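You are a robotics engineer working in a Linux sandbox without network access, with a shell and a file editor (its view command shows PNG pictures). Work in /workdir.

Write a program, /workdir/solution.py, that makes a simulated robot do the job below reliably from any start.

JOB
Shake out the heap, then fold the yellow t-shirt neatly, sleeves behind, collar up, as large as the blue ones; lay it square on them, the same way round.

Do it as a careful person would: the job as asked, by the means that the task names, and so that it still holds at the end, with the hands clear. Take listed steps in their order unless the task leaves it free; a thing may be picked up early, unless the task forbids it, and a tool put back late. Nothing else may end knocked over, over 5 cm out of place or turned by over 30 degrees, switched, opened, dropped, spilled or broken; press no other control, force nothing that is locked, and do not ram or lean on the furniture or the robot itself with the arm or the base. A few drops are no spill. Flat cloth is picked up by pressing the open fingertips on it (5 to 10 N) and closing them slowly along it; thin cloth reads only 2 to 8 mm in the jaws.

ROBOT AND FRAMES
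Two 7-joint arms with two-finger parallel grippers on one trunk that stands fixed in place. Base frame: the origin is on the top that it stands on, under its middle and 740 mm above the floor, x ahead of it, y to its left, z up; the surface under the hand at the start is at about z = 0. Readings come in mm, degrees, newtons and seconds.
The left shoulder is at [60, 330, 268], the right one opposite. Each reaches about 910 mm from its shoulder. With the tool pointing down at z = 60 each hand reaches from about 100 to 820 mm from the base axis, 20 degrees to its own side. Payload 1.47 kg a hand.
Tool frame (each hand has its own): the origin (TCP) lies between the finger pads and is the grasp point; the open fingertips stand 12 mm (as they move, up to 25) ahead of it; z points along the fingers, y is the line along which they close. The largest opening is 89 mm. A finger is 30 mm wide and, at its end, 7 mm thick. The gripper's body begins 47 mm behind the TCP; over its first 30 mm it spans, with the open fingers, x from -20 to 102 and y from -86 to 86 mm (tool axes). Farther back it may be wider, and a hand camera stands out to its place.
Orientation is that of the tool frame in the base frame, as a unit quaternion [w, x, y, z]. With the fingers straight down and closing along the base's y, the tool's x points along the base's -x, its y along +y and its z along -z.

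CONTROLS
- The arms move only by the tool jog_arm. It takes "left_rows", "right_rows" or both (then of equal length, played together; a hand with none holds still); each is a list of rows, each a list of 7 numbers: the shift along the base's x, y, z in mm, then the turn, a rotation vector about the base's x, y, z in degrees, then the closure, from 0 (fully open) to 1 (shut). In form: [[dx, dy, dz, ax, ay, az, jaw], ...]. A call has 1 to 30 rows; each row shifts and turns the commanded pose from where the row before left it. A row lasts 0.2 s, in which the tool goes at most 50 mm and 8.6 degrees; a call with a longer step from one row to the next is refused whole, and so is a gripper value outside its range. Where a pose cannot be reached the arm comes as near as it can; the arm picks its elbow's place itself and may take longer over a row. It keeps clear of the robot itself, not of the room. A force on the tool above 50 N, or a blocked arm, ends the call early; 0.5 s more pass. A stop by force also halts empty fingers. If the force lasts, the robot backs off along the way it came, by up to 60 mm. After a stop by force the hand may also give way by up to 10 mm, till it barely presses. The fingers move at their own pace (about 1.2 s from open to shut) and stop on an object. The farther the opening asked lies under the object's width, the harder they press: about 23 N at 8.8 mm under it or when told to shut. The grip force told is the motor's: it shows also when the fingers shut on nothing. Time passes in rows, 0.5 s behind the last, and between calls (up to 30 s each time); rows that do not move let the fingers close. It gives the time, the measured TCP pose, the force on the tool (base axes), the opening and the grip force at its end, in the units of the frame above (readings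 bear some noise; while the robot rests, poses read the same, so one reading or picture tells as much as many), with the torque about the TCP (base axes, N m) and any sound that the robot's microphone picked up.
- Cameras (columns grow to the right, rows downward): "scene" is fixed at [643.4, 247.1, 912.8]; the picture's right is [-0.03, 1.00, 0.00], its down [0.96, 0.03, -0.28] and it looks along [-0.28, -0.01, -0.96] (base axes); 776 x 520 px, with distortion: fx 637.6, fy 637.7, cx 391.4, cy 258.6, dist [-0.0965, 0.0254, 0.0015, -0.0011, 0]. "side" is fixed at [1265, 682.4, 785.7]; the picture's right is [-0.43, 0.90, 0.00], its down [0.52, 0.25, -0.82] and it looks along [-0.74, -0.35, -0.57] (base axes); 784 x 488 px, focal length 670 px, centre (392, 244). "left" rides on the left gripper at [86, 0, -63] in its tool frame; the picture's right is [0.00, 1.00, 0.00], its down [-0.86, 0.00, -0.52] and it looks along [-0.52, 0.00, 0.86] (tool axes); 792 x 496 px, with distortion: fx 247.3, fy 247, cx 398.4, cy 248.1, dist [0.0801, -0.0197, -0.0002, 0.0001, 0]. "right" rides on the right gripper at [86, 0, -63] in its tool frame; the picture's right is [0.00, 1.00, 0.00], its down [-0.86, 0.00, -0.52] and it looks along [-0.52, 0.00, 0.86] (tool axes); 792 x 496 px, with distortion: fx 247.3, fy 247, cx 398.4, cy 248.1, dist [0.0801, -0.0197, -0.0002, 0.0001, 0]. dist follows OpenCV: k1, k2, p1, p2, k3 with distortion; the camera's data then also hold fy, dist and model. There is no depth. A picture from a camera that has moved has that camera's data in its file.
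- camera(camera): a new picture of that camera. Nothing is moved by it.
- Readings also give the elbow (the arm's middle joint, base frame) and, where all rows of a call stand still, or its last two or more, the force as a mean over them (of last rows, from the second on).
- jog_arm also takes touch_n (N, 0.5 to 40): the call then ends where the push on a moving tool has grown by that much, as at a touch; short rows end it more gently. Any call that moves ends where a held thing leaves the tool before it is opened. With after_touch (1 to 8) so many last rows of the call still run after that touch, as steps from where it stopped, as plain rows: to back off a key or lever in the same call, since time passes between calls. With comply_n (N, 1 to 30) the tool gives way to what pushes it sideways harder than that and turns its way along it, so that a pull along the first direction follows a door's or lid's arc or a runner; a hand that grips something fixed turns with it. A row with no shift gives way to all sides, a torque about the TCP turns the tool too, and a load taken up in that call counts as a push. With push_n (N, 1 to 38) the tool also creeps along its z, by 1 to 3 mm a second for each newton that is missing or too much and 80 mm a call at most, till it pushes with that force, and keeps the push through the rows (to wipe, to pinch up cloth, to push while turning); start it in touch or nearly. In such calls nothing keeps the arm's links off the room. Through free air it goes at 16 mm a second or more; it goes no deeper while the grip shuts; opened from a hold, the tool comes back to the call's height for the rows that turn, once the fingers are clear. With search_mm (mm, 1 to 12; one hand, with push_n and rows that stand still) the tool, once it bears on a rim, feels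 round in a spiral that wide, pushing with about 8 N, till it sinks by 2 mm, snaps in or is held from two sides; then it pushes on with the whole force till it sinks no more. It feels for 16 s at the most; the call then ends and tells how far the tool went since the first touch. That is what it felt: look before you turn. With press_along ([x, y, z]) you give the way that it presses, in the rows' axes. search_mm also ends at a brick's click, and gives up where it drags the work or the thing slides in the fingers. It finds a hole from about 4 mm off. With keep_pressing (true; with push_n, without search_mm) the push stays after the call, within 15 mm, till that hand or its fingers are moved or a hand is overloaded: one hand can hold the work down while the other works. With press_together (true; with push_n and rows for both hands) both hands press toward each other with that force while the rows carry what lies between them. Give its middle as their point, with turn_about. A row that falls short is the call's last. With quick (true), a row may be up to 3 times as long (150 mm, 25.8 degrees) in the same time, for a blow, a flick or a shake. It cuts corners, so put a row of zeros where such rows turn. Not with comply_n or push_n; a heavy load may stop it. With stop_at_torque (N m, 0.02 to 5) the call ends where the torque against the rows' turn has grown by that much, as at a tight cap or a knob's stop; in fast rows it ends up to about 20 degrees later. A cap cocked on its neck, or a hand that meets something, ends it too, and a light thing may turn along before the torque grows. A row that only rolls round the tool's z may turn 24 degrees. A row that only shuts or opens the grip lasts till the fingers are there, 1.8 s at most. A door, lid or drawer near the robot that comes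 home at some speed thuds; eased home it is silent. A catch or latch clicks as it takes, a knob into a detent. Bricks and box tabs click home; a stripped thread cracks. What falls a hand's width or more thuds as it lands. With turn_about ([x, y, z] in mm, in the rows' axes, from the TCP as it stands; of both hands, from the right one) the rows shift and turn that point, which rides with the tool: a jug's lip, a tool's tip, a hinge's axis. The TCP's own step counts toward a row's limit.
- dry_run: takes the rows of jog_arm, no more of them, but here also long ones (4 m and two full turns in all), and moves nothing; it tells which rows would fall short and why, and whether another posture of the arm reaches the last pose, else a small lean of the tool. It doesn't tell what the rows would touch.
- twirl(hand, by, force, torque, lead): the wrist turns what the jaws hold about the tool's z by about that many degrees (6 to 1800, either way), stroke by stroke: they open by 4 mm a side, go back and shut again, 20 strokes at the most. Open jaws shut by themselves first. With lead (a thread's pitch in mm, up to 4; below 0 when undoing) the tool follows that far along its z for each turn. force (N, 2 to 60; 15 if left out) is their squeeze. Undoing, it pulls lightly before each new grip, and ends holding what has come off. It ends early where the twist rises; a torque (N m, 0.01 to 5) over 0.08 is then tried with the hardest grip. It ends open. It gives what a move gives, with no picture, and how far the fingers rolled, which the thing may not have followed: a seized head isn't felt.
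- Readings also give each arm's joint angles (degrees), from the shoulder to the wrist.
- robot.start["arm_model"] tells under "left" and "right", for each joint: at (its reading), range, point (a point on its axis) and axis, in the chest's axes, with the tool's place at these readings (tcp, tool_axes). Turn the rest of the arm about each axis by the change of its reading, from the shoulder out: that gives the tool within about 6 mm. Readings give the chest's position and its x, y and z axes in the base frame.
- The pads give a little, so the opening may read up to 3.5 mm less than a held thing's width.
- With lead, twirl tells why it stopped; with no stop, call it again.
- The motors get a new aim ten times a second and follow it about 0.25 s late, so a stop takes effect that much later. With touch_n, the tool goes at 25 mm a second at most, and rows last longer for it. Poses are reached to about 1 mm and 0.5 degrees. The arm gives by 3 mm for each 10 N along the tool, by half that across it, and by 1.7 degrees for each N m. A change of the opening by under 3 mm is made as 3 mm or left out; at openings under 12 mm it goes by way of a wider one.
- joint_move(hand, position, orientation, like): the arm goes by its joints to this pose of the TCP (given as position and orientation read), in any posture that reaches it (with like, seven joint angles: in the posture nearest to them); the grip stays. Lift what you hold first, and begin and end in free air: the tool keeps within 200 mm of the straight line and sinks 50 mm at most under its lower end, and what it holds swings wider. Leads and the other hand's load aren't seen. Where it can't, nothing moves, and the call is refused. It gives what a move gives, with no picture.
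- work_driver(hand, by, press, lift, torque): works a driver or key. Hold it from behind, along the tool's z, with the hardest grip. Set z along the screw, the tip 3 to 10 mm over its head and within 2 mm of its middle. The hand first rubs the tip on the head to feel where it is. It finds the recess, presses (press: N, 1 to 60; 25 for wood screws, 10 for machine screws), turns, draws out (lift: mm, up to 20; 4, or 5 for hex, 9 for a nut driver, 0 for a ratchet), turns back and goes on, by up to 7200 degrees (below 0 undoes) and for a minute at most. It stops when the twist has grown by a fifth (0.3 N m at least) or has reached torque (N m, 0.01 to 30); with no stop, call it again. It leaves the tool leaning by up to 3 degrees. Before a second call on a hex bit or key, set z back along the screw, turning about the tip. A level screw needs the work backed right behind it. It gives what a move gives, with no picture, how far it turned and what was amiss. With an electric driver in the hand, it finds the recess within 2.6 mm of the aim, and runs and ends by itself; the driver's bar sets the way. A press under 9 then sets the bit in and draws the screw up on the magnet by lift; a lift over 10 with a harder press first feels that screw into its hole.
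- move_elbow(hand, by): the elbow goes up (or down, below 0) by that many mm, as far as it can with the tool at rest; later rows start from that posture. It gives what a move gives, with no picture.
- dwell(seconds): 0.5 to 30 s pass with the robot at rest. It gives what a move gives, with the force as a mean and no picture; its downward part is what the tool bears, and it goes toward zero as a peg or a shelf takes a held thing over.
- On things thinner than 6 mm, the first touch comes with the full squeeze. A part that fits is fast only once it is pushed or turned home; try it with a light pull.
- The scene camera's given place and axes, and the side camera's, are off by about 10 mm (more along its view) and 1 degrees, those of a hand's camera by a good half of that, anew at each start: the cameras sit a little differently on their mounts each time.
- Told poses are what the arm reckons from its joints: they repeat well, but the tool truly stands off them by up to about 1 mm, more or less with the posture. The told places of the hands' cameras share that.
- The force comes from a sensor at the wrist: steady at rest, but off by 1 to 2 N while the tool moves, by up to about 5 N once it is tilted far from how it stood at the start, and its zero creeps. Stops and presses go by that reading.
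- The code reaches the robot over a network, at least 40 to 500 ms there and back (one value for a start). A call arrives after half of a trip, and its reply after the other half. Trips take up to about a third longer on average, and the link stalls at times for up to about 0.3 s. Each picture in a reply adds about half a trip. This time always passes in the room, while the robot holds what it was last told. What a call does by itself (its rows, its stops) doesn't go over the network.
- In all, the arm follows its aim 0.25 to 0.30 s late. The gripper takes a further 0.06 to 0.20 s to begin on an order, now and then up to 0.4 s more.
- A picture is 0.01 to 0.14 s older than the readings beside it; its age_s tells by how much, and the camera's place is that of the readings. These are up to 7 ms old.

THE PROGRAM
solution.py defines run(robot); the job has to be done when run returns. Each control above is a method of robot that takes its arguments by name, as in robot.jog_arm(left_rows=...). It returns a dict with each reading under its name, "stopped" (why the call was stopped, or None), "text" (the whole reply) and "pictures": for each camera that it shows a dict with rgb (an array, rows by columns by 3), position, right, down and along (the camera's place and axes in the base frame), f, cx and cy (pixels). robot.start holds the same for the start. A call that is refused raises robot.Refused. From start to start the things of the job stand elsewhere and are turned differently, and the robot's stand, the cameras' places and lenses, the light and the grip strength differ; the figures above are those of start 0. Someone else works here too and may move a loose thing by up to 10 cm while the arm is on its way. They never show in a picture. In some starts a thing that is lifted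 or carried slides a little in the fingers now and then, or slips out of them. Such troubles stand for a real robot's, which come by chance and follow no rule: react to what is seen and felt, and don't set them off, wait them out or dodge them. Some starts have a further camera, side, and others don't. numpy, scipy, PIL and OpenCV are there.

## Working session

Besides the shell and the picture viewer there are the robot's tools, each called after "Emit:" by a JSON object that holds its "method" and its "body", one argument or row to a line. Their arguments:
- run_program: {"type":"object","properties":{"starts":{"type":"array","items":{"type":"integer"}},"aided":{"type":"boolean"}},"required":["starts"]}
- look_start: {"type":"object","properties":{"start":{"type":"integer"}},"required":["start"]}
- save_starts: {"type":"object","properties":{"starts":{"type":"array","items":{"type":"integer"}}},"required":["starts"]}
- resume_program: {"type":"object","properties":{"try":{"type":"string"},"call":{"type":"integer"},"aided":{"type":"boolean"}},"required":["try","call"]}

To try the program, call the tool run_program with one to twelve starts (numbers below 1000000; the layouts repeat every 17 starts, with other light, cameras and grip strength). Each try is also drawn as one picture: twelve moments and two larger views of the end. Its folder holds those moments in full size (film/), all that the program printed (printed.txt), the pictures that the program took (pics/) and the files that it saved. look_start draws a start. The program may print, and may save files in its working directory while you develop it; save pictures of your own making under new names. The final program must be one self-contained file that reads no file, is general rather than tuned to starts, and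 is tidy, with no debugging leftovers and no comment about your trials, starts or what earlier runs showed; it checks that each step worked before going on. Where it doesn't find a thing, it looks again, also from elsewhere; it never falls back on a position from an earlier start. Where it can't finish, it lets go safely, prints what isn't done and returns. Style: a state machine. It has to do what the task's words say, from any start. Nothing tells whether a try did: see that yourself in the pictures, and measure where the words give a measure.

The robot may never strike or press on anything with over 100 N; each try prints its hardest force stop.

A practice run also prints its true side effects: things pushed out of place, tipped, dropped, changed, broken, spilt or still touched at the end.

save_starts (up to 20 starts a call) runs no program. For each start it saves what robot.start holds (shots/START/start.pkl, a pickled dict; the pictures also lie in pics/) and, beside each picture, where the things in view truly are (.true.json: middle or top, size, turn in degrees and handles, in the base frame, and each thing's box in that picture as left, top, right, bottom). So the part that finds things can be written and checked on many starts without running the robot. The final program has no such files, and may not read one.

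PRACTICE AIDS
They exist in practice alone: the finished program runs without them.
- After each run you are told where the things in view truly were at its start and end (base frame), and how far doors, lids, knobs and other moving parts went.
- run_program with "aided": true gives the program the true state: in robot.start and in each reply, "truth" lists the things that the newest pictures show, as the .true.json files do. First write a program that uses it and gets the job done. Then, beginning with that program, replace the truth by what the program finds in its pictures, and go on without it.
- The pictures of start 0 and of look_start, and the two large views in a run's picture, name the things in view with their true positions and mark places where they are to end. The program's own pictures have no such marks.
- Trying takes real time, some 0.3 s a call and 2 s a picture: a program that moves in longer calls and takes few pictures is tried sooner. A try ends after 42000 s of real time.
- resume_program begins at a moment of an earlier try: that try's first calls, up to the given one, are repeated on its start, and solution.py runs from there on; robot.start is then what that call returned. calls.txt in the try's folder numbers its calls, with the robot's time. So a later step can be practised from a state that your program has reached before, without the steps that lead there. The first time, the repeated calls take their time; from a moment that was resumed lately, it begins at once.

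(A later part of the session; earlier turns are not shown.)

```bash
cd /workdir; cat dev/acts.py | head -70; sed -n 1,61p dev/gen.py; cat dev/mock0.py dev/spots.py
```

```text
"""picks on the local cloth without arms"""
from draw import *
import time
UPv=np.array([0,0,1.]); un=lambda v:v/max(nrm(v),1e-9)
hd=lambda a:np.array([np.cos(np.radians(a)),np.sin(np.radians(a)),0]); brg=lambda v:np.degrees(np.arctan2(v[1],v[0]))
def down(closing): y=hd(closing); return np.stack([np.cross(y,-UPv),y,-UPv],1)
def tension(c,name):
    """pull of the cloth on a hand, in cloth weights"""
    m=np.zeros(c.n,bool); m[c.pins[name][0]]=1; a,b=c.ei.T; e=np.flatnonzero(m[a]!=m[b]); d=(c.x[b[e],:3]-c.x[a[e],:3])*np.where(m[a[e]],1,-1)[:,None]
    return (d*np.maximum(1-c.rest[e]/nrm(d),0)[:,None]).sum(0)/c.dt**2/9810/c.n
class Hands:
    DT=.048
    def __init__(s,c,points,closings,opening=42.,depth=60):
        s.c=c; s.p=np.array([[p[0],p[1],6.] for p in points]); s.a=np.array(closings,float); s.sq=0.
        for k in range(len(s.p)):
            z=c.layers(s.p[k])[0]; s.p[k,2]=max(z[0]*.45 if len(z) else 0,3)
        s.got=[c.grab(k,s.p[k],down(s.a[k]),opening,depth) for k in range(len(s.p))]
        s.uv=[c.uv[c.pins[k][0]] if k in c.pins else np.zeros((0,2)) for k in range(len(s.p))]
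        s.f=[s.p.copy(),s.p.copy()]; s.to(s.p,T=.3,sq=1.)
    def tick(s):
        s.f[0]+=(s.p-s.f[0])*.38; s.f[1]+=(s.f[0]-s.f[1])*.38
        s.c.advance(s.DT,{k:(s.f[1][k],down(s.a[k]),s.sq) for k in range(len(s.p))})
    def to(s,p,speed=300,T=None,a=None,sq=None):
        p=np.array(p,float)+0*s.p; n=max(int(round((T or nrm(p-s.p).max()/speed)/s.DT)),1); p0,a0,q0=s.p.copy(),s.a.copy(),s.sq
        for i in range(1,n+1):
            t=i/n; s.p=p0+t*(p-p0)
            if a is not None: s.a=a0+t*(a-a0)
            if sq is not None: s.sq=q0+t*(sq-q0)
            s.tick()
        return s
    def by(s,d,speed=300,**k): return s.to(s.p+d,speed,**k)
    def rest(s,T): return s.to(s.p,T=T)
    def stretch(s,most=560,limit=.55):
        u=un(s.p[0]-s.p[1])
        while nrm(s.p[0]-s.p[1])<most and len(s.c.pins)==2 and tension(s.c,1)@u-tension(s.c,0)@u<2*limit: s.by(np.array([u,-u])*5,T=s.DT)
        s.p=s.f[1]+np.array([-u,u])*5
    def release(s,settle=1.,sq=.4):
        s.rest(.3); s.to(s.p,T=.15,sq=sq)
        for k in range(len(s.p)): s.c.drop(k)
        s.c.settle(settle)
def pick(c,points,closings,rng,sign=1,shake='jerk',top=None,spy=None,speed=350,ahead=None):
    h=Hands(c,points,closings); two=len(points)==2
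    if not c.pins: return h
    ahead=np.cross(UPv,un((h.p[0]-h.p[1])*[1,1,0]))*sign if two else hd(closings[0]+180+rng.uniform(-70,70)) if ahead is None else ahead
    top=top or (rng.uniform(470,540) if two else rng.uniform(500,620)); d=hd(rng.uniform(0,360))*rng.uniform(0,300)
    mid=h.p.mean(0); narrow=(mid-h.p)*.12
    h.by(25*UPv,130).by(.1*d+top*.25*UPv+narrow,300); a=h.a.copy()
    if two: a=a+((brg(ahead)-a+90)%180-90)*rng.uniform(.3,1)
    h.to((h.p+.9*d)*[1,1,0]+top*UPv,420,a=a)
    if two: h.rest(.3); h.stretch()
    h.span=nrm(h.p[0]-h.p[-1]); h.rest(.2)
    for _ in range(2 if shake else 0):
        if shake=='jerk': h.by(-140*UPv,700).by(140*UPv,700)
        elif shake=='swing': h.by(110*ahead,550).by(-110*ahead,550)
    h.rest(.5); h.hang=top-c.x[:,2].min()
    if spy: spy(h,ahead)
    L=min(h.hang+20,top) ; h.to(h.p*[1,1,0]+L*UPv,speed); h.to((h.p+ahead*(L+rng.uniform(0,70)))*[1,1,0]+12*UPv,speed); h.release(); h.ahead=ahead
    return h
def heap(c,rng):
    c.flat(angle=rng.uniform(0,360),face=rng.choice([-1,1])); i=rng.integers(c.n); h=Hands(c,[c.x[i]],[0]); h.by(520*UPv,700).rest(.3)
    for z in np.linspace(450,70,5): h.to(np.r_[c.x[:,:2].mean(0)+rng.normal(size=2)*35,z],400,a=h.a+rng.normal()*30)
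    h.release()
def magic(c,names):
    """bring marks out of any state into two hands"""
    R=down(0); p=np.array([c.at(k) for k in names]); h=Hands.__new__(Hands); h.c=c; h.p=p; h.a=np.zeros(len(p)); h.sq=0; h.f=[p.copy(),p.copy()]
    for k,nm in enumerate(names): c.pins[k]=[np.array([c.marks[nm]]),np.zeros((1,3)),np.zeros((1,3)),0]
    c.weights(); return h
def mask_of(c,step=4.,half=400):
    o=(c.x[:,:2].min(0)+c.x[:,:2].max(0))/2-half; z,a,b,cnt=geometry(c,c.x,o,step,int(2*half/step)); return o,z,a,cnt
def area(c): return (mask_of(c)[1]>0).sum()*16.
"""states of the local cloth under a noisy oracle policy"""
from acts import *
import pickle,os
MESHES=[(18.5+.25*(i%10),i) for i in range(20)]
def make(mi,rng):
    U=rng.uniform
    return Cloth(*MESHES[mi],ell=U(11,16.5),mu=U(.3,.7),mug=U(.3,.6),th=U(2.6,3.3),soft=U(.05,.2),icm=U(.4,.6),damp=U(.3,1.2))
class Seen:
    def __init__(s,c):
        s.o,z,a,sums=mask_of(c); s.mask=z>0; s.area=s.mask.sum()*16.; s.q=heat(sums,4.); j,i=np.nonzero(s.mask); s.pts=np.c_[s.o[0]+4*i,s.o[1]+4*j,0*i]
        s.rim=s.pts[(ndi.distance_transform_edt(s.mask)<1.5)[j,i]]; s.best={}
        for k,nm in enumerate(TARGETS):
            for sg in(0,1): j,i=np.unravel_index(s.q[k,sg].argmax(),s.mask.shape); s.best[nm+str(sg)]=float(s.q[k,sg,j,i]),np.r_[s.o+[4*i,4*j],0]
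    def inward(s,p): return un(s.pts[nrm(s.pts-p)<60].mean(0)-p+1e-6)
    def tip(s,d): p=s.rim[(s.rim@d).argmax()]; return p+22*s.inward(p)
PAIRS=[('A0','A1',1),('H0','H1',.9),('S0','S1',.6),('A0','S1',.6),('A1','S0',.6),('H0','S1',.5),('H1','S0',.5),('H0','A1',.5),('H1','A0',.5),('H0','S0',.45),('H1','S1',.45),('H0','A0',.45),('H1','A1',.45)]
def choose(s,rng,last):
    r=rng.random(); B=s.best
    if r<.72:
        opts=[(w*min(B[a][0],B[b][0])*rng.uniform(.7,1.3),(a,b)) for a,b,w in PAIRS if nrm(B[a][1]-B[b][1])>170]
        opts+=[(.24*B[a][0]*rng.uniform(.7,1.3),(a,)) for a in B if a[0]!='N']
        v,names=max(opts)
        if v>.1: return '-'.join(names),[B[a][1]+np.r_[rng.normal(size=2)*7,0] for a in names]
        if last is not None: return 'trail',[s.tip(-last)]
    m=s.pts.mean(0); d=un(s.rim[(nrm(s.rim-m)*rng.uniform(.7,1.3,len(s.rim))).argmax()]-m)
    if r>.84:
        for _ in range(5):
            p=[s.tip(d),s.tip(hd(brg(d)+rng.uniform(70,290)))]
            if nrm(p[0]-p[1])>170: return 'tips',p
    return 'tip',[s.tip(d)]
def fold(c,rng):
    s=Seen(c); d=hd(rng.uniform(0,360)); p=[s.tip(d)] if rng.random()<.5 else [s.tip(hd(brg(d)+k)) for k in(-35,35)]
    h=Hands(c,p,[brg(s.inward(q)) for q in p]); L=rng.uniform(50,330)
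    h.by(-d*L/2+UPv*L*rng.uniform(.25,.5),300); h.to((h.p-d*L/2)*[1,1,0]+20*UPv,300); h.release()
def run(seed,until):
    rng=np.random.default_rng(seed); os.makedirs('/workdir/data',exist_ok=True); f=open(f'/workdir/data/g{seed}.pkl','ab')
    while time.time()<until and not os.path.exists('/workdir/data/stop'):
        mi=int(rng.integers(len(MESHES))); c=make(mi,rng); heap(c,rng); last=None; act=dict(kind='heap'); flats=0
        for k in range(9):
            c.set(c.x[:,:3]-np.r_[c.x[:,:2].mean(0),0]); s=Seen(c)
            if not np.isfinite(c.x).all() or s.area<15000: break
            pickle.dump(dict(mi=mi,k=k,x=c.x[:,:3].astype('f2'),area=s.area,cross=c.cross,best={a:b[0] for a,b in s.best.items()},par=(c.ell,c.mu,c.mug,c.th),**act),f); f.flush()
            if s.area>150000:
                flats+=1
                if rng.random()<.3: fold(c,rng); act=dict(kind='fold'); last=None; continue
                if flats>1 or rng.random()<.5: break
            if act['kind']=='fold' and rng.random()<.4: fold(c,rng); continue
            kind,p=choose(s,rng,last); shake=[None,'jerk','swing'][rng.integers(3)]; slip=rng.random()<.06
            def spy(h,a):
                if slip: c.drop(int(rng.integers(len(p))))
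            sign=int(rng.choice([-1,1])); h=pick(c,p,[brg(s.inward(q))+rng.normal()*15 for q in p],rng,sign,shake,spy=spy,speed=rng.uniform(280,480))
            last=getattr(h,'ahead',None); act=dict(kind=kind,shake=shake,slip=slip,uv=h.uv,span=getattr(h,'span',0),hang=getattr(h,'hang',0),sign=sign,ahead=last,q=[s.best[a][0] for a in kind.split('-') if a in s.best])
def load(pattern='g*'):
    import glob; out=[]
    for n in sorted(glob.glob(f'/workdir/data/{pattern}.pkl')):
        with open(n,'rb') as f:
            while True:
                try: out.append(pickle.load(f))
                except Exception: break
    return out
if __name__=='__main__': run(int(sys.argv[1]),time.time()+float(sys.argv[2]))
"""kinematics-only stand-in for the robot: catches exceptions"""
import sys; sys.path.insert(0,'/workdir/dev')
from lib import *
class Refused(Exception): pass
class Kin:
    Refused=Refused
    def __init__(s,i):
        s.start=start(i); s.arms=arms_of(s.start); s.q={h:np.radians(s.start[h+'_joint angles']) for h in HANDS}; s.w={h:88.8 for h in HANDS}; s.t=0
        a,e,w=ROOMS[i%17]; s.room=Room(a,e,w); s.pl=Planner(s.arms,s.room); s.minc=999; s.i=i
        th={}
        for f in glob.glob(f'/workdir/shots/{i}/pics/*.true.json'):
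            for t in json.load(open(f))['things']: th[(t['name'],t['centre'][2])]=t
        s.truth=s.start['truth']=sorted(th.values(),key=lambda t:(t['name'][0]!='y',-t['centre'][2]))
    def reply(s,stopped=None):
        r=dict(stopped=stopped,text='',time=round(s.t,1),truth=s.truth)
        for h in HANDS:
            p,R=s.arms[h].pose(s.q[h][None]); x,y,z,w=Rotation.from_matrix(R[0]).as_quat()
            r.update({h+'_position':p[0].tolist(),h+'_orientation':[w,x,y,z],h+'_joint angles':np.degrees(s.q[h]).tolist(),h+'_width':max(s.w[h],4),h+'_force':[0,0,0],h+'_gripper_force':0})
        return r
    def check(s,what):
        c=min(s.pl.clearance(h,s.q[h][None],s.arms[other(h)].spheres(s.q[other(h)][None])[0])[0] for h in HANDS)
        if c<10 and c<s.minc-3: print('   MOCK clearance',round(c),what,{h:(round(s.room.gaps(s.arms[h].spheres(s.q[h][None])[0])[4:].min()),int(s.room.gaps(s.arms[h].spheres(s.q[h][None])[0])[4:].argmin()+4),round(s.pl.clearance(h,s.q[h][None])[0]),s.arms[h].pose(s.q[h][None])[0][0].round().tolist()) for h in HANDS})
        s.minc=c if c<10 else 999
    def jog_arm(s,left_rows=None,right_rows=None,quick=False,**k):
        rows={h:np.array(r) for h,r in(('left',left_rows),('right',right_rows)) if r is not None}
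        cmd={h:[a[0] for a in s.arms[h].pose(s.q[h][None])] for h in rows}; n=len(next(iter(rows.values())))
        assert n<=30 and not(quick and 'push_n' in k)
        for j in range(n):
            for h,r in rows.items():
                assert norm(r[j,:3])<=50*(1+2*quick) and norm(r[j,3:6])<=8.6*(1+2*quick) and 0<=r[j,6]<=1,r[j]
                cmd[h]=[cmd[h][0]+r[j,:3],spin(np.radians(r[j,3:6]))@cmd[h][1]]
                q,m=s.arms[h].follow(s.q[h][None],*cmd[h],4); s.q[h]=q[0]; s.w[h]=89*(1-r[j,6])
                if m[0]>10: print('   MOCK miss',h,m)
            s.check('jog')
        s.t+=n*.2+.5; return s.reply()
    def joint_move(s,hand,position,orientation,like):
        a=s.q[hand]; b=np.radians(like)
        for t in np.linspace(0,1,12): s.q[hand]=a+t*(b-a); s.check('jm')
        s.t+=1.5+np.abs(b-a).max()*1.5; return s.reply()
    def dwell(s,seconds): s.t+=seconds; return s.reply()
    def camera(s,camera):
        p=dict(s.start['pictures'][camera])
        if camera in HANDS:
            P,R=[a[0] for a in s.arms[camera].pose(s.q[camera][None])]; ax=CAMERA_AXES@R.T
            p.update(position=P+R@CAMERA_PLACE,right=ax[0],down=ax[1],along=ax[2])
        v=View(p); im=np.zeros_like(p['rgb']); im[:]=(130,120,100)
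        cv2.fillPoly(im,[v.project(np.array(s.truth[0]['corners'])*[1,1,0]).astype('i4')],(150,120,40)); p['rgb']=im
        return dict(stopped=None,text='',pictures={camera:p},truth=s.truth)
import sys; sys.path.insert(0,'/workdir/dev')
from lib import *
from mock0 import Kin
PILES={2:(-211,99,50),3:(-262,231,44),4:(-268,172,38),5:(-237,176,20),6:(-201,173,65),7:(-189,150,49),9:(-164,121,61),10:(-172,147,35),12:(-227,122,50),13:(-271,166,27),16:(-295,261,60),15:(-250,-420,45)}
SIZE=np.array([215.,244.])
def true_pile(i):
    k=Kin(i); b=[t for t in k.truth if 'blue' in t['name']]
    if b and i%17 not in(15,): return Box(b[0]['centre'],b[0]['yaw']+90,(210,233),41.)
    x,y,a=PILES[i%17]; return Box([x,y,0],a,(210,233),41.)
def handler(i):
    k=Kin(i); k.room.pile=true_pile(i); return Handler(Body(k),k.room)
def canvas(h):
    room=h.room; im=np.full((440,440,3),255,'u1'); px=lambda p:np.stack([220-p[...,1]/4.6,240-p[...,0]/4.6],-1).astype('i4')
    c=np.array([(room.end-a)*room.axes[0]+(room.wall-b)*room.axes[1] for a,b in((0,0),(1430,0),(1430,810),(0,810))]); cv2.fillPoly(im,[px(c)],(190,215,225)); cv2.line(im,px(c[0]),px(c[1]),(0,0,0),3)
    for p in h.planner.posts: cv2.circle(im,px(p),int(p[2]/4.6),(60,60,60),-1)
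    cv2.fillPoly(im,[px(room.pile.corners())],(200,140,60)); cv2.circle(im,px(room.pile.at([0,100])),4,(90,40,0),-1); return im,px
def describe(c,full=True):
    if not c: return print('  no course')
    print('  COURSE strain %.1f cost %.1f'%(c.strain,c.cost),len(c.stages),'stages')
    for k in range(c.count*full):
        print('    ',k,*['%s %s yaw %4.0f lean %2.0f to %4.0f |'%(h[0],p.round(),bearing(f[:,0]),np.degrees(np.arccos(-f[2,2])),bearing(f[:,2])) for h,(p,f) in c.poses(k).items()])
def sheet(ims,cols=3):
    while len(ims)%cols: ims.append(ims[0]*0)
    cv2.imwrite('/tmp/m.jpg',np.vstack([np.hstack(ims[i:i+cols]) for i in range(0,len(ims),cols)]))
```

```bash
cd /workdir; cat dev/foldtest.py; grep -n "def \|^class " dev/cloth.py; cat dev/ed.py; cat dev/pr.sh; ls runs | tail -5
```

```text
from acts import *
from scipy.spatial.transform import Rotation as Ro
class Edge(Hands):
    """edge grips: points are the inner fingertips, a the outward bearing; the held strip turns up by tilt"""
    def __init__(s,c,points,outs,tilt=70,depth=40,floor=0):
        s.c=c; s.p=np.array([[p[0],p[1],0.] for p in points]); s.a=np.array(outs,float); s.sq=0.
        for k,(p,a) in enumerate(zip(s.p,s.a)):
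            z=c.layers(p)[0]; p[2]=(z[0]+floor)/2 if len(z) else 3; R=down(a); got=set()
            for u in(-11,0,11):
                for v in np.arange(3,depth,9): got|={int(c.tri[j,w.argmax()]) for zz,j,w in zip(*c.layers(p+R[:,0]*u+R[:,1]*v))}
            i=np.array(sorted(got)); L=(c.x[i,:3]-p)@R; c.pins[k]=[i,L,L,0]
        c.weights(); s.f=[s.p.copy(),s.p.copy()]; s.to(s.p+UPv*4,T=.5,sq=tilt)
    def tick(s):
        s.f[0]+=(s.p-s.f[0])*.38; s.f[1]+=(s.f[0]-s.f[1])*.38
        s.c.advance(s.DT,{k:(s.f[1][k],Ro.from_rotvec(np.cross(hd(s.a[k]),UPv)*np.radians(s.sq)).as_matrix()@down(s.a[k]),0) for k in range(len(s.p))})
    def release(s):
        s.rest(.3)
        for k in range(len(s.p)): s.c.drop(k)
        s.c.settle(1.)
def arc(h,ends,lift=.85,n=8,speed=250,z=12,tilt=130):
    p0=h.p.copy(); ends=np.array([[e[0],e[1],z] for e in ends],float); r=nrm((ends-p0)[:,:2])[:,None]/2; t0=h.sq
    for t in np.arange(1,n+1)/n:
        s=(1-np.cos(np.pi*t))/2; h.to(p0+s*(ends-p0)+UPv*r*lift*min(np.sin(np.pi*t),1.15*2*min(s,1-s)+.25)*(t<1),speed,sq=t0+s*(tilt-t0))
def P(u,v): return np.array([u,v-236,0.])
T=lambda c,**k:top(c,marks=False,half=200,step=1.6,**k)
def sides(c,F=108,ims=None):
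    for s in(1,-1):
        h=Edge(c,[P(s*142,20),P(s*215,335)],[90-90*s]*2,depth=30); arc(h,[P(s*(2*F-142),20),P(s*(2*F-215),335)],z=16,lift=.7); h.release()
        if ims is not None: ims.append(top(c,marks=False,half=250,step=2))
def half(c,ims=None):
    h=Edge(c,[P(s*72,425) for s in(1,-1)],[90,90]); arc(h,[P(s*72,42) for s in(1,-1)],z=24,lift=.8); h.release()
    if ims is not None: ims.append(T(c))
def size(c):
    o,z,a,_=mask_of(c,2.); r=cv2.minAreaRect(cv2.findNonZero((z>0).astype('u1'))); return np.round(np.array(r[1])*2).tolist(),round(float((z>0).sum()/r[1][0]/r[1][1]),2),np.percentile(z[z>0],[50,98]).round().tolist()
def packet(kw,ims=None):
    c=Cloth(15,th=2.4,soft=.1,**kw); c.flat(face=-1); c.settle(); sides(c,108,ims); half(c,ims); x=c.x[:,:3]; x0=x-(x.min(0)+x.max(0))/2*[1,1,0]; c.set(x0); return c,x0
KW=(dict(ell=11,mu=.6),dict(ell=15,mu=.4))
if __name__=='__main__':
  ims=[]
  for kw in KW:
    c,x0=packet(kw,ims); print(size(c)); lo,hi=x0.min(0),x0.max(0)
    for name,p,d,L in(('fold',[0,hi[1]-32],hd(90),210),('fcorner',[hi[0]-30,hi[1]-30],hd(48),280),('ccorner',[hi[0]-38,lo[1]+40],hd(-50),280)):
        for mode in('hang','drag','low','over'):
            c.set(x0); c.boxes([(d*480,np.eye(3),[95,110,29],12)]); h=Edge(c,[p],[brg(d)]); e=h.p[0]*[1,1,0]+d*480
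            if mode=='hang':
                h.by(-d*L*.4+UPv*L*.7,250).to(h.p*[1,1,0]+UPv*(L+70),250).to(e-d*(L-20)+UPv*(L+70),250).rest(.6)
                h.by(-UPv*45,150).to(e-d*L*.4+UPv*(41+L*.6),200).to(e+UPv*62,200)
            elif mode=='drag': h.by(UPv*15,100).to(e-d*(L+120)+UPv*25,200).to(e-d*(L+20)+UPv*110,200).to(e-d*120+UPv*100,200).to(e+UPv*62,200)
            elif mode=='low': h.by(UPv*8,100).to(e-d*(L+80)+UPv*20,200).to(e-d*(L+20)+UPv*65,200).to(e+UPv*58,200)
            else: h.by(UPv*15,100).to(e-d*(L+120)+UPv*25,200).to(e-d*(L+20)+UPv*110,200).to(e+d*15+UPv*100,200).to(e-d*5+UPv*55,200)
            h.release(); c.boxes([]); print(name,mode,size(c)); ims.append(T(c))
  sheet(ims,5)
9:def neckline(front,n=40):
11:def resample(P,h):
14:def outline(front,h):
21:def make_mesh(h,seed=0):
45:def bend(x:'V',acc:'V',bi:'I',bk:'V',nb:'i',n:'i'):
61:def normals(x:'V',tri:'I',nt:'i',vn:'V',n:'i'):
77:def broad(x:'V',n:'i',tri:'I',nt:'i',head:'I',nxt:'I',cell:'I',cand:'I',start:'I',old:'I',oldstart:'I',tmp:'I',cnt:'I',r:'f',lo:'f',inv:'f'):
138:def narrow(x:'V',w:'F',n:'i',tri:'I',nt:'i',tg:'V',cand:'I',start:'I',ci:'I',cd:'V',r:'f',ghost:'I'):
207:def steps(x:'V',p:'V',v:'V',acc:'V',vn:'V',w:'F',n:'i',ei:'I',ed:'V',ne:'i',ci:'I',cd:'V',nc:'i',pin:'I',pv:'V',npin:'i',count:'i',dt:'f',th:'f',mu:'f',mug:'f',drag:'f',damp:'f',soft:'f',box:'V',nbox:'i',visc:'f'):
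270:def untangle(x:'V',w:'F',n:'i',tri:'I',tg:'V',cand:'I',start:'I',nb:'I',nbs:'I',ghost:'I',push:'V',hold:'i'):
319:def nudge(x:'V',w:'F',push:'V',n:'i',k:'f'):
324:def moved(x:'V',x0:'V',v:'V',n:'i',out:'F'):
338:class Cloth:
339:    def __init__(s,h=20.,seed=0,ell=13.,mu=.5,mug=.45,th=2.4,dt=.0015,soft=.25,damp=.6,visc=.02,hold=0,icm=.4):
348:        def cot(a,b,c): u,v=uv[b]-uv[a],uv[c]-uv[a]; return u@v/abs(u[0]*v[1]-u[1]*v[0])
363:    def set_ell(s,ell): s.ell=ell; s.bk=(s.bk1*np.sqrt(9810*ell**3)).astype('f4')
364:    def flat(s,origin=(0,0),angle=0,face=1):
366:    def set(s,x):
368:    def weights(s):
371:    def boxes(s,boxes):
375:    def layers(s,p):
379:    def grab(s,name,tip,R,opening=42.,depth=60.,squeeze=.35):
392:    def drop(s,name):
394:    def advance(s,T,poses=None):
412:    def settle(s,most=1.5):
416:    def at(s,name): return s.x[s.marks[name],:3].astype(float)
def edit(f,*pairs):
    s=open('/workdir/'+f).read()
    for a,b in pairs:
        assert s.count(a)==1,(f,a,s.count(a)); s=s.replace(a,b)
    open('/workdir/'+f,'w').write(s)
#!/bin/bash
grep -v "^[0-9]* \(jog_arm\|camera\|joint_move\)" /workdir/runs/$1*/printed.txt | grep -v "^      " | cut -c1-${2:-300}
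014_start1
015_start1
016_start1
017_start1
018_start1
```

```bash
cd /workdir; sed -n 360,416p dev/cloth.py; sed -n 1,20p dev/cloth.py
```

```text
        s.box=V(5*12); s.nbox=0; s.pins={}; s.out=np.zeros(2,'f4'); s.flat(); s.speed=0.; s.uv4=V(n); s.uv4[:,:2]=uv
        near=lambda p:int(nrm(uv-p).argmin())
        s.marks={'H1':near(HEM),'H2':near(HEM*[-1,1]),'S1':near(TIP*[-1,1]),'S2':near(TIP),'A1':near(SHO*[-1,1]),'A2':near(SHO),'N':near([0,460])}
    def set_ell(s,ell): s.ell=ell; s.bk=(s.bk1*np.sqrt(9810*ell**3)).astype('f4')
    def flat(s,origin=(0,0),angle=0,face=1):
        a=np.radians(angle); s.set(np.c_[((s.uv-[0,236])*[face,1])@np.array([[np.cos(a),np.sin(a)],[-np.sin(a),np.cos(a)]])+origin,s.th*(1+.55*face*s.side)])
    def set(s,x):
        s.x[:,:3]=x; s.v[:]=0; s.start[0][:]=0; s.start[1][:]=0; s.x0[:]=1e4; s.x0[0]=0; s.pins={}; s.weights(); s.speed=0.
    def weights(s):
        s.w=s.w0.copy(); s.pin=np.concatenate([np.zeros(0,int)]+[p[0] for p in s.pins.values()]).astype('i4'); s.w[s.pin]=0
        a,b=s.w[s.ei[:,0]],s.w[s.ei[:,1]]; s.ed[:,0]=s.rest; s.ed[:,1]=a/np.maximum(a+b,1e-6); s.ed[:,2]=b/np.maximum(a+b,1e-6); s.pv=np.zeros((len(s.pin),4),'f4')
    def boxes(s,boxes):
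        """(centre, axes as rows, half sizes, radius)"""
        s.nbox=len(boxes)
        for k,(c,R,half,r) in enumerate(boxes): s.box[5*k,:3]=c; s.box[5*k+1:5*k+4,:3]=R; s.box[5*k+4]=[*half,r]
    def layers(s,p):
        """triangles over a point, top first: (z, triangle, weights)"""
        t=s.tri[:,:3]; P=s.x[t,:2]-np.asarray(p)[:2]; c=P[:,[1,2,0],0]*P[:,[2,0,1],1]-P[:,[1,2,0],1]*P[:,[2,0,1],0]; w=c/(c.sum(1)[:,None]+1e-9)
        j=np.flatnonzero((w>=0).all(1)); z=(s.x[t[j],2]*w[j]).sum(1); o=np.argsort(-z); return z[o],j[o],w[j][o]
    def grab(s,name,tip,R,opening=42.,depth=60.,squeeze=.35):
        """pin what lies between the fingers; tip is the middle between the fingertips, R the tool frame"""
        across=R[:,0]*[1,1,0]; across/=nrm(across); along=np.cross(across,[0,0,-1.]); got=set()
        for a in(-9,0,9):
            for b in np.array((-.27,0,.27))*opening:
                q=tip+a*across+b*along; z,j,w=s.layers(q)
                for zz,jj,ww in zip(z,j,w):
                    if zz>tip[2]-depth and zz<tip[2]+70: got.add(int(s.tri[jj,ww.argmax()]))
        for p in s.pins.values(): got-=set(p[0].tolist())
        if not got: return 0
        i=np.array(sorted(got)); x=s.x[i,:3].astype(float); b=(x-tip)@along; reach=max(np.abs(b).max(),8)
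        x1=x-(1-squeeze)*b[:,None]*along; x1[:,2]+=(1-squeeze)*(reach-np.abs(b))*.9
        s.pins[name]=[i,(x-tip)@R,(x1-tip)@R,0.]; s.weights(); return len(i)
    def drop(s,name):
        if s.pins.pop(name,None): s.weights()
    def advance(s,T,poses=None):
        """poses: name -> (tip, frame, squeeze 0..1) at the end of T"""
        k=4; rounds=max(int(round(T/s.dt/k)),1); dt=T/rounds/k; nt=len(s.tri); n=s.n
        if s.pins:
            goal=np.concatenate([poses[h][0]+(p[1]+poses[h][2]*(p[2]-p[1]))@poses[h][1].T for h,p in s.pins.items()]); s.pv[:,:3]=(goal-s.x[s.pin,:3])/T
        for it in range(rounds):
            moved(s.x,s.x0,s.v,n,s.out); s.speed=float(s.out[1])
            if s.out[0]>4:
                s.cand.reverse(); s.start.reverse(); s.x0[:]=s.x
                s.ncand=broad(s.x,n,s.tri,nt,s.head,s.nxt,s.cell,s.cand[0],s.start[0],s.cand[1],s.start[1],s.tmp,s.cnt,8.,s.x.min(0)-1,1/18.); s.nbroad=getattr(s,'nbroad',0)+1
            s.nc=narrow(s.x,s.w,n,s.tri,nt,s.tg,s.cand[0],s.start[0],s.ci,s.cd,s.th+min(1+s.speed*.012,3.5),s.ghost)
            s.tick+=1
            if s.tick%4==0: s.cross=untangle(s.x,s.w,n,s.tri,s.tg,s.cand[0],s.start[0],s.nb,s.nbs,s.ghost,s.push,s.hold)
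            if s.cross: nudge(s.x,s.w,s.push,n,s.icm)
            if it%4==0: normals(s.x,s.tri,nt,s.vn,n)
            for half in range(2):
                bend(s.x,s.acc,s.bi,s.bk,len(s.bi),n)
                steps(s.x,s.p,s.v,s.acc,s.vn,s.w,n,s.ei,s.ed,len(s.ei),s.ci,s.cd,s.nc,s.pin,s.pv,len(s.pin),k//2,dt,s.th,s.mu,s.mug,.003,s.damp,s.soft,s.box,s.nbox,s.visc)
    def settle(s,most=1.5):
        for _ in range(int(most/.06)):
            s.advance(.06,{h:p[4] for h,p in s.pins.items()} if s.pins else None)
            if s.speed<3: break
    def at(s,name): return s.x[s.marks[name],:3].astype(float)
"""local two-layer t-shirt simulator (small-step PBD), mm and s"""
import sys; sys.path.insert(0,'/workdir/dev')
import numpy as np, cv2
from scipy.spatial import Delaunay
from jit import jit
EX=(1,0,0,0); EY=(0,1,0,0); EZ=(0,0,1,0); EW=(0,0,0,1); XY=(1,1,0,0); XYZ=(1,1,1,0)
nrm=lambda v:np.linalg.norm(v,axis=-1)
HEM,PIT,CUFF,TIP,SHO,HPS=[np.array(p,float) for p in((170,0),(170,268),(206,260),(262,340),(149,427),(54,473))]
def neckline(front,n=40):
    a=np.linspace(0,np.pi/2,n); return np.c_[54*np.cos(a),473-(58 if front else 13)*np.sin(a)]
def resample(P,h):
    P=np.array(P,float); s=np.r_[0,np.cumsum(nrm(np.diff(P,axis=0)))]; t=np.linspace(0,s[-1],max(int(round(s[-1]/h)),1)+1)
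    return np.c_[np.interp(t,s,P[:,0]),np.interp(t,s,P[:,1])][:-1]
def outline(front,h):
    parts=[([(0,0),HEM],0),([HEM,PIT],1),([PIT,CUFF],1),([CUFF,TIP],0),([TIP,SHO],1),([SHO,HPS],1),(neckline(front),0)]
    P=[];S=[];last=0
    for p,seam in parts:
        r=resample(p,h); P+=list(r); S+=[seam or last]+[seam]*(len(r)-1); last=seam
    P=np.array(P); S=np.array(S,bool); c=neckline(front)[-1:]*[0,1]
    return np.r_[P,c,P[:0:-1]*[-1,1]],np.r_[S,False,S[:0:-1]]
```

```bash
cd /workdir; cat > dev/b1.py <<'E'
"""real batch: true face, lenient, with extra pictures"""
import sys; sys.path.insert(0,'/workdir/dev')
import lib,hooks,traceback
from lib import *
from aid import Logged
CAP=7600
class B1(hooks.Watch):
    def __init__(s,robot):
        super().__init__(robot); s.cam='side' if 'side' in robot.start['pictures'] else 'scene'; s.lenient=0
        h=s.handler; let_go=h.let_go; stretch=h.stretch; face=s.eyes.face; carry=h.carry
        def lg(*a): s.body.look(s.cam); let_go(*a)
        def st(*a): stretch(*a); s.body.look(s.cam)
        def fc(frame):
            views=h.survey(ring(frame.at((0,LENGTH-40)),90)); c,shift=find_collar(views[:2],frame,(0,LENGTH),5); x=s.cross()
            print('  FACE contrast %.3f'%c,shift,'cross %.0f'%x,'call',getattr(s.robot,'n',0),'frame',frame.origin[:2],round(frame.angle,1))
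            pickle.dump((getattr(s.robot,'n',0),frame.origin,frame.angle,x,[(v.position,v.axes,v.blinds) for v in views]),open('face.pkl','ab'))
            return int(np.sign(x)) if abs(x)>40 else -1 if c>COLLAR_CONTRAST else 1
        h.let_go=lg; h.stretch=st; s.eyes.face=fc
    def take(s,course,height,*a):
        if time.time()-s.t0>CAP+(0 if height==4 else 2400): raise Unfinished('time cap')
        super().take(course,height,*a)
        if height!=4: s.body.look(course.hands[0])
    def lay_down(s,course,speed,homeward=False):
        if not homeward: return super().lay_down(course,speed)
        carry=s.handler.carry; carry(course,range(2,5),speed,True); s.body.look(s.cam); carry(course,range(5,course.count-2),speed,True); s.handler.let_go(course)
    def start_over(s,reason):
        why=str(reason)
        if 'not neat' in why and s.moves<4:
            print('  LENIENT',why); return State.DONE if s.carrier.misfit(s.packet)<ON_PILE else State.CARRY
        if ('not folded evenly' in why or 'too far' in why or 'does not stay' in why) and len(s.folds)==2:
            print('  LENIENT',why); return State.FOLD_HALF
        if 'pile' in why and time.time()-s.t0>4000: raise Unfinished(why)
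        return super().start_over(reason)
def run(robot):
    try: B1(robot if hooks.QUIET else Logged(robot)).run()
    except Exception: traceback.print_exc(file=sys.stdout)
E
python - <<'E'
import sys; sys.path.insert(0,'/workdir/dev')
from ed import edit
edit('dev/mock.py',("hooks.QUIET=True; hooks.run(m);","hooks.QUIET=True\n        if os.environ.get('FLAT'): flat_start(m)\n        import b1; (b1 if os.environ.get('B1') else hooks).run(m);"),
("if __name__=='__main__':","""def flat_start(m):
    import hooks
    fp=Job.find_pile
    def find_pile(s):
        r=fp(s); s.spread=None; s.folds={}; s.plan_ahead(); f=s.spots.home; f=Frame(f.origin+m.rng.normal(size=3)*10,f.angle+m.rng.normal()*3); c=m.c
        p=f.at(c.uv*[-1,1]); c.set(p+UP*(c.th*(1-.55*c.side)+m.room.ground(p))[:,None]); c.settle(); s.expected=f.at(pattern()); s.shaker.used=[(HOLDS['HH'],1e5)]; s.eyes.face=lambda f:1; Job.find_pile=fp; return r
    Job.find_pile=find_pile
if __name__=='__main__':"""))
E
export OPENBLAS_NUM_THREADS=1; (FLAT=1 B1=1 ELL=10 MOST=9 timeout 500 dev/mk.sh 0 &  FLAT=1 B1=1 ELL=10 MOST=9 timeout 500 dev/mk.sh 3; wait); cut -c1-260 /tmp/mock_0.txt /tmp/mock_3.txt
```

```text
=== MOCK 0
room 46.0 1021 423
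finding the pile of blue shirts
   MOCK clearance -12 jm {'left': (-12, 13, -12, [313.0, 442.0, 337.0]), 'right': (158, 4, 158, [390.0, 29.0, 308.0])}
  REHEARSE [336, 525] 324 folding -5.1 4s
  PILE [310.4  45.    0. ] 123.9 [216.1 240.2] 
seeing how the yellow shirt lies
  SEE 1 area 175116 open 1 flat 1 face 1 [ 0.2  0.2  0.  -0.  -0.3] ([336, 506], 325)  clock 15
  REHEARSE [336, 506] 325 folding -5.1 3s
  FOLDS {1: 111} FOLD_SIDE [336, 506] 325.3 
folding a side in
  TAKE 10 keys strain 2.9 cost 14 l[252, 364, 8]>[311, 449, 17] lean 20 r[475, 107, 4]>[630, 330, 18] lean 6
  AIM left [4.5 7.5] 0s
  AIM right [3. 6.] 0s
  PINCH l w3.5 z3 r w3.5 z3 0s
Traceback (most recent call last):
  File "/workdir/dev/b1.py", line 35, in run
    try: B1(robot if hooks.QUIET else Logged(robot)).run()
         ~~~~~~~~~~~~~~~~~~~~~~~~~~~~~~~~~~~~~~~~~~~~~~~^^
  File "/tmp/all_src.py", line 2207, in run
    state = self.step(state)
  File "/tmp/all_src.py", line 2215, in step
    return getattr(self, state.name.lower())()
           ~~~~~~~~~~~~~~~~~~~~~~~~~~~~~~~~~^^
  File "/tmp/all_src.py", line 2335, in fold_side
    self.lay_down(course, 200)
    ~~~~~~~~~~~~~^^^^^^^^^^^^^
  File "/workdir/dev/b1.py", line 24, in lay_down
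    if not homeward: return super().lay_down(course,speed)
                            ~~~~~~~~~~~~~~~~^^^^^^^^^^^^^^
  File "/tmp/all_src.py", line 2266, in lay_down
    self.handler.let_go(course)
    ~~~~~~~~~~~~~~~~~~~^^^^^^^^
  File "/workdir/dev/b1.py", line 11, in lg
    def lg(*a): s.body.look(s.cam); let_go(*a)
                ~~~~~~~~~~~^^^^^^^
  File "/tmp/all_src.py", line 625, in look
    view = View(self.robot.camera(camera=camera)["pictures"][camera])
                ~~~~~~~~~~~~~~~~~^^^^^^^^^^^^^^^
  File "/workdir/dev/mock.py", line 71, in camera
    v=View(p); eye=v.position+s.err[camera][0]; H,W=p['rgb'].shape[:2]; u,w=np.meshgrid(np.arange(W),np.arange(H))
                              ~~~~~^^^^^^^^
KeyError: 'side'
=== END 0 extent [199.6 -88.2] [651.  430.7] sim 50 s, real 30 s
=== MOCK 3
room -46.0 523 549
finding the pile of blue shirts
   MOCK clearance -7 jm {'left': (-7, 13, -7, [388.0, -55.0, 276.0]), 'right': (181, 26, 181, [356.0, -495.0, 351.0])}
  REHEARSE FAILED the arms cannot bring the folded shirt to the pile from there 79s
  REHEARSE [238, 198] 288 folding -7.3 11s
  PILE [-267.1  226.7    0. ] 43.7 [217.7 241.7] 
seeing how the yellow shirt lies
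  SEE 1 area 169096 open 1 flat 1 face 1 [0.3 0.3 0.1 0.1 0.1] ([276, 193], 290)  clock 103
  REHEARSE [276, 193] 290 folding 0.3 13s
  FOLDS {1: 111} FOLD_SIDE [276, 193] 290.4 
folding a side in
  TAKE 10 keys strain 2.7 cost 15 l[132, 121, 8]>[220, 153, 18] lean 17 r[166, -213, 9]>[411, -122, 15] lean 22
  AIM left [ -6. -12.] 0s
  AIM right [0. 3.] 0s
  PINCH l w3.5 z3 r w3.5 z3 0s
Traceback (most recent call last):
  File "/workdir/dev/b1.py", line 35, in run
    try: B1(robot if hooks.QUIET else Logged(robot)).run()
         ~~~~~~~~~~~~~~~~~~~~~~~~~~~~~~~~~~~~~~~~~~~~~~~^^
  File "/tmp/all_src.py", line 2207, in run
    state = self.step(state)
  File "/tmp/all_src.py", line 2215, in step
    return getattr(self, state.name.lower())()
           ~~~~~~~~~~~~~~~~~~~~~~~~~~~~~~~~~^^
  File "/tmp/all_src.py", line 2335, in fold_side
    self.lay_down(course, 200)
    ~~~~~~~~~~~~~^^^^^^^^^^^^^
  File "/workdir/dev/b1.py", line 24, in lay_down
    if not homeward: return super().lay_down(course,speed)
                            ~~~~~~~~~~~~~~~~^^^^^^^^^^^^^^
  File "/tmp/all_src.py", line 2266, in lay_down
    self.handler.let_go(course)
    ~~~~~~~~~~~~~~~~~~~^^^^^^^^
  File "/workdir/dev/b1.py", line 11, in lg
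    def lg(*a): s.body.look(s.cam); let_go(*a)
                ~~~~~~~~~~~^^^^^^^
  File "/tmp/all_src.py", line 625, in look
    view = View(self.robot.camera(camera=camera)["pictures"][camera])
                ~~~~~~~~~~~~~~~~~^^^^^^^^^^^^^^^
  File "/workdir/dev/mock.py", line 71, in camera
    v=View(p); eye=v.position+s.err[camera][0]; H,W=p['rgb'].shape[:2]; u,w=np.meshgrid(np.arange(W),np.arange(H))
                              ~~~~~^^^^^^^^
KeyError: 'side'
=== END 3 extent [356.8 103.8] [850.8 511.5] sim 84 s, real 130 s
```

```bash
cd /workdir; sed -i "s/s.cam='side' if 'side' in robot.start\['pictures'\] else 'scene'/s.cam='side' if 'side' in robot.start['pictures'] and not hooks.QUIET else 'scene'/" dev/b1.py
export OPENBLAS_NUM_THREADS=1; (FLAT=1 B1=1 ELL=10 MOST=9 timeout 560 dev/mk.sh 0 &  FLAT=1 B1=1 ELL=10 MOST=9 timeout 560 dev/mk.sh 3; wait); cut -c1-290 /tmp/mock_0.txt /tmp/mock_3.txt | grep -v "AIM\|PINCH"
```

```text
=== MOCK 0
room 46.0 1021 423
finding the pile of blue shirts
   MOCK clearance -12 jm {'left': (-12, 13, -12, [313.0, 442.0, 337.0]), 'right': (158, 4, 158, [390.0, 29.0, 308.0])}
  REHEARSE [336, 525] 324 folding -5.1 4s
  PILE [310.4  45.    0. ] 123.9 [216.1 240.2] 
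seeing how the yellow shirt lies
  SEE 1 area 175116 open 1 flat 1 face 1 [ 0.2  0.2  0.  -0.  -0.3] ([336, 506], 325)  clock 14
  REHEARSE [336, 506] 325 folding -5.1 3s
  FOLDS {1: 111} FOLD_SIDE [336, 506] 325.3 
folding a side in
  TAKE 10 keys strain 2.9 cost 14 l[252, 364, 8]>[311, 449, 17] lean 20 r[475, 107, 4]>[630, 330, 18] lean 6
checking the folded sides
  FOLDS {1: 95, -1: 126} FOLD_SIDE [335, 512] 324.9 
    profile 1 98 95 95 96 96 96 96 96 96 95 95 94 95 92 94 92 92 93
folding a side in
  TAKE 10 keys strain 0.1 cost 1 l[442, 633, 4]>[405, 581, 14] lean 6
checking the folded sides
  FOLDS {1: 95, -1: 126} FOLD_SIDE [330, 505] 326.2 
    profile 1 97 94 94 95 95 93 95 93 96 95 98 94 97 95 96 94 95 91
    profile -1 176 176 174 174 173 173 172 172 172 172 171 216 234 250 259 227 198 165
folding a side in
  TAKE 10 keys strain 0.0 cost 0 l[751, 519, 6]>[620, 324, 25] lean 12
checking the folded sides
  FOLDS {1: 95, -1: 126} FOLD_SIDE [332, 511] 325.9 
    profile 1 95 94 92 93 94 93 94 96 96 95 98 95 97 95 96 95 92 95
    profile -1 165 172 170 170 169 168 162 153 141 138 136 130 127 124 117 111 108 106
folding a side in
  TAKE 10 keys strain 0.1 cost 1 l[443, 632, 4]>[404, 575, 13] lean 6
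checking the folded sides
  LENIENT the sides are not folded evenly to the pile's width
  FOLDS {1: 94, -1: 143} FOLD_HALF [333, 507] 325.6 
    profile 1 96 93 95 94 95 93 94 94 96 93 97 94 96 94 96 93 94 93
    profile -1 134 140 144 144 144 146 146 150 149 149 146 145 142 137 136 131 124 118
folding the shirt in half
  TAKE 10 keys strain 0.1 cost 4 l[754, 338, 10]>[382, 596, 32] lean 16 r[662, 188, 18]>[278, 469, 35] lean 53
checking the folded shirt
  LENIENT the folded shirt is not neat: size
  PACKET at [328.2 308.5] turn 19.2 size [249.6 245.1] want [221.1 251.2] misfit 376 {'size': 1.5, 'sticking out': 0.49, 'corners': 0.9, 'collar': 0.67} own [410.6 484.6] 143.2 pile [310.8  45.4] 124.0 clock 43
bringing the folded shirt onto the pile
  TAKE 12 keys strain 0.4 cost 2 l[387, 604, 13]>[325, 150, 65] lean 17 r[269, 464, 15]>[187, 70, 59] lean 26
checking the folded shirt
  LENIENT the folded shirt is not neat: collar
  PACKET at [ 18.2 -26.8] turn 33.2 size [249.1 281.6] want [221.1 251.2] misfit 89 {'size': 1.6, 'sticking out': 1.17, 'corners': 1.64, 'collar': 8.8} own [341.4  32.6] 157.0 pile [311.4  44.8] 123.8 clock 51
bringing the folded shirt onto the pile
  TAKE 12 keys strain 0.4 cost 3 l[313, 150, 55]>[349, 142, 64] lean 22 r[211, -13, 44]>[193, 75, 59] lean 12
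checking the folded shirt
  LENIENT the folded shirt is not neat: size
  PACKET at [ 10.5 -49.2] turn 20.1 size [250.  332.9] want [221.1 251.2] misfit 123 {'size': 4.3, 'sticking out': 1.36, 'corners': 1.5, 'collar': 3.35} own [346.6   8.9] 144.0 pile [310.5  43.8] 123.9 clock 59
bringing the folded shirt onto the pile
  TAKE 12 keys strain 1.4 cost 3 l[322, 160, 55]>[336, 177, 64] lean 21 r[184, 13, 40]>[175, 100, 51] lean 19
checking the folded shirt
  LENIENT the folded shirt is not neat: collar
  PACKET at [ -6.7 -56. ] turn -2.8 size [253.8 331.8] want [221.1 251.2] misfit 102 {'size': 4.24, 'sticking out': 1.57, 'corners': 0.97, 'collar': 8.3} own [336.2  -6.4] 121.1 pile [310.5  43.8] 123.9 clock 67
bringing the folded shirt onto the pile
  TAKE 12 keys strain 0.4 cost 2 l[327, 165, 55]>[290, 198, 44] lean 23 r[167, 95, 45]>[153, 134, 19] lean 6
checking the folded shirt
  TROUBLE 'the folded shirt is not neat: collar'
  PACKET at [ -6.  -49.7] turn -3.6 size [287.8 353.9] want [221.1 251.2] misfit 110 {'size': 5.4, 'sticking out': 1.57, 'corners': 1.17, 'collar': 30.0} own [333.2  -0.8] 120.3 pile [310.5  43.8] 123.9 clock 78
shaking the shirt out
  HOLD AS sure 0.23  spot [316, 461] 336 side -1 keep 0 lift 1 strain 1.6 cost 10 l[405, 145, 21]>[407, 628, 10] lean 8 r[151, 19, 15]>[252, 281, 12] lean 22 5s
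Not done: the yellow shirt does not lie folded on the pile. Stopped while shaking the shirt out: the shirt has been handled 9 times.
=== END 0 extent [-169.  -243.1] [163.4 156. ] sim 294 s, real 90 s
=== MOCK 3
room -46.0 523 549
finding the pile of blue shirts
   MOCK clearance -7 jm {'left': (-7, 13, -7, [388.0, -55.0, 276.0]), 'right': (181, 26, 181, [356.0, -495.0, 351.0])}
  REHEARSE FAILED the arms cannot bring the folded shirt to the pile from there 81s
  REHEARSE [238, 198] 288 folding -7.3 17s
  PILE [-267.1  226.7    0. ] 43.7 [217.7 241.7] 
seeing how the yellow shirt lies
  SEE 1 area 169096 open 1 flat 1 face 1 [0.3 0.3 0.1 0.1 0.1] ([276, 193], 290)  clock 111
  REHEARSE [276, 193] 290 folding 0.3 13s
  FOLDS {1: 111} FOLD_SIDE [276, 193] 290.4 
folding a side in
  TAKE 10 keys strain 2.7 cost 15 l[132, 121, 8]>[220, 153, 18] lean 17 r[166, -213, 9]>[411, -122, 15] lean 22
checking the folded sides
  FOLDS {1: 90, -1: 132} FOLD_SIDE [273, 191] 290.1 
    profile 1 100 98 97 97 97 97 95 94 92 90 90 91 89 91 89 87 88 85
folding a side in
  TAKE 10 keys strain 4.3 cost 7 l[428, 229, 9]>[382, 212, 16] lean 22 r[621, -45, 3]>[413, -121, 24] lean 6
checking the folded sides
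  FOLDS {1: 90, -1: 132} FOLD_SIDE [260, 189] 291.9 
    profile 1 90 89 89 90 91 92 91 92 91 90 89 90 91 92 91 91 90 88
    profile -1 157 159 160 159 154 148 143 140 137 133 128 127 124 122 120 117 113 113
folding a side in
  TAKE 10 keys strain 0.3 cost 1 l[422, 189, 6]>[394, 178, 18] lean 12
checking the folded sides
  FOLDS {1: 90, -1: 132} FOLD_SIDE [261, 189] 291.9 
    profile 1 88 89 88 89 92 91 92 91 90 89 88 89 90 91 90 91 89 87
    profile -1 148 159 163 166 173 175 173 171 172 169 161 150 152 148 142 139 131 126
folding a side in
  TAKE 10 keys strain 0.1 cost 0 l[465, 120, 5]>[412, 99, 16] lean 7
checking the folded sides
  FOLDS {1: 90, -1: 132} FOLD_SIDE [264, 189] 292.0 
    profile 1 88 87 90 91 90 91 90 90 89 89 90 91 92 91 90 91 90 89
    profile -1 152 159 161 167 172 173 172 171 172 169 165 150 154 152 146 141 135 130
folding a side in
  TAKE 10 keys strain 0.1 cost 0 l[464, 128, 4]>[412, 107, 16] lean 6
checking the folded sides
  FOLDS {1: 90, -1: 132} FOLD_SIDE [266, 191] 291.7 
    profile 1 89 89 91 90 90 89 90 89 88 88 90 90 91 91 90 90 89 88
    profile -1 155 158 160 166 172 172 172 171 170 169 168 166 166 161 156 150 141 138
folding a side in
  TAKE 10 keys strain 0.0 cost 0 l[516, -26, 4]>[483, -39, 25] lean 6
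checking the folded sides
  LENIENT a side does not stay folded
  FOLDS {1: 89, -1: 132} FOLD_HALF [265, 190] 291.1 
    profile 1 88 90 90 89 90 90 89 88 88 89 88 90 91 91 90 91 90 88
    profile -1 152 157 161 167 171 170 170 169 169 170 169 164 161 158 153 146 143 140
folding the shirt in half
  TAKE 10 keys strain 4.3 cost 11 l[535, -164, 10]>[381, 247, 24] lean 15 r[359, -254, 11]>[199, 208, 25] lean 18
checking the folded shirt
  LENIENT the folded shirt is not neat: size
  PACKET at [486.9 372.6] turn 64.5 size [260.3 237.9] want [222.7 252.7] misfit 539 {'size': 1.98, 'sticking out': 1.66, 'corners': 1.05, 'collar': 1.11} own [338.7 132.7] 108.2 pile [-267.2  226.6] 43.8 clock 161
bringing the folded shirt onto the pile
  TAKE 14 keys strain 3.0 cost 13 l[216, 186, 15]>[-272, 344, 59] lean 26 r[414, 230, 13]>[-164, 201, 59] lean 19
checking the folded shirt
  LENIENT the folded shirt is not neat: size
  PACKET at [-16.8 -32.2] turn -1.0 size [296.7 200. ] want [222.7 252.7] misfit 56 {'size': 3.9, 'sticking out': 1.96, 'corners': 0.9, 'collar': 1.04} own [-303.2  216.3] 42.7 pile [-268.4  226.5] 43.7 clock 180
bringing the folded shirt onto the pile
  TAKE 12 keys strain 0.3 cost 2 l[-327, 342, 36]>[-294, 335, 62] lean 9 r[-163, 173, 47]>[-144, 186, 50] lean 11
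checking the folded shirt
  LENIENT the folded shirt is not neat: collar
  PACKET at [-36.9 -68.6] turn -35.5 size [251.5 329.5] want [222.7 252.7] misfit 149 {'size': 4.04, 'sticking out': 2.13, 'corners': 1.46, 'collar': 6.81} own [-343.   205.8] 8.2 pile [-267.9  226.6] 43.7 clock 210
bringing the folded shirt onto the pile
  TROUBLE NoWay('the arms cannot bring the folded shirt to the pile from there')
shaking the shirt out
  HOLD one sure 0.58  spot [616, -21] 192 side 1 keep 0 lift 1 strain 1.9 cost 12 l[-393, 71, 9]>[602, -24, 10] lean 10 19s
Not done: the yellow shirt does not lie folded on the pile. Stopped while shaking the shirt out: the shirt has been handled 9 times.
=== END 3 extent [-215.8 -241.8] [147.2  83.4] sim 406 s, real 262 s
```

```bash
cd /workdir; export OPENBLAS_NUM_THREADS=1; ls -la data/*.net data/g*.pkl; sed -i 's/^INSET=24\./INSET=19./' dev/net.py
nohup nice -n 19 python -c "
import sys; sys.path.insert(0,'/workdir/dev')
import net; net.train('t2',7000,init='/workdir/data/t1.net',lr=3e-3)" > /tmp/t2.log 2>&1 &
printf "import sys; sys.path.insert(0,'/workdir/dev')\nfrom b1 import run\n" > solution.py; mkdir -p data/src_019; cp src/*.py data/src_019/; sleep 45; cat /tmp/t2.log; free -m
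```

```text
-rw-r--r-- 1 agent agent 20767903 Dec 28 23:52 data/g1.pkl
-rw-r--r-- 1 agent agent  9964784 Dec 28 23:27 data/g2.pkl
-rw-r--r-- 1 agent agent 21093188 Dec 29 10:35 data/g3.pkl
-rw-r--r-- 1 agent agent   175519 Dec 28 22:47 data/t0.net
-rw-r--r-- 1 agent agent   175519 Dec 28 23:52 data/t1.net
params 14486 7000
               total        used        free      shared  buff/cache   available
Mem:            3984         730        3052          13         425        3253
Swap:              0           0           0
```

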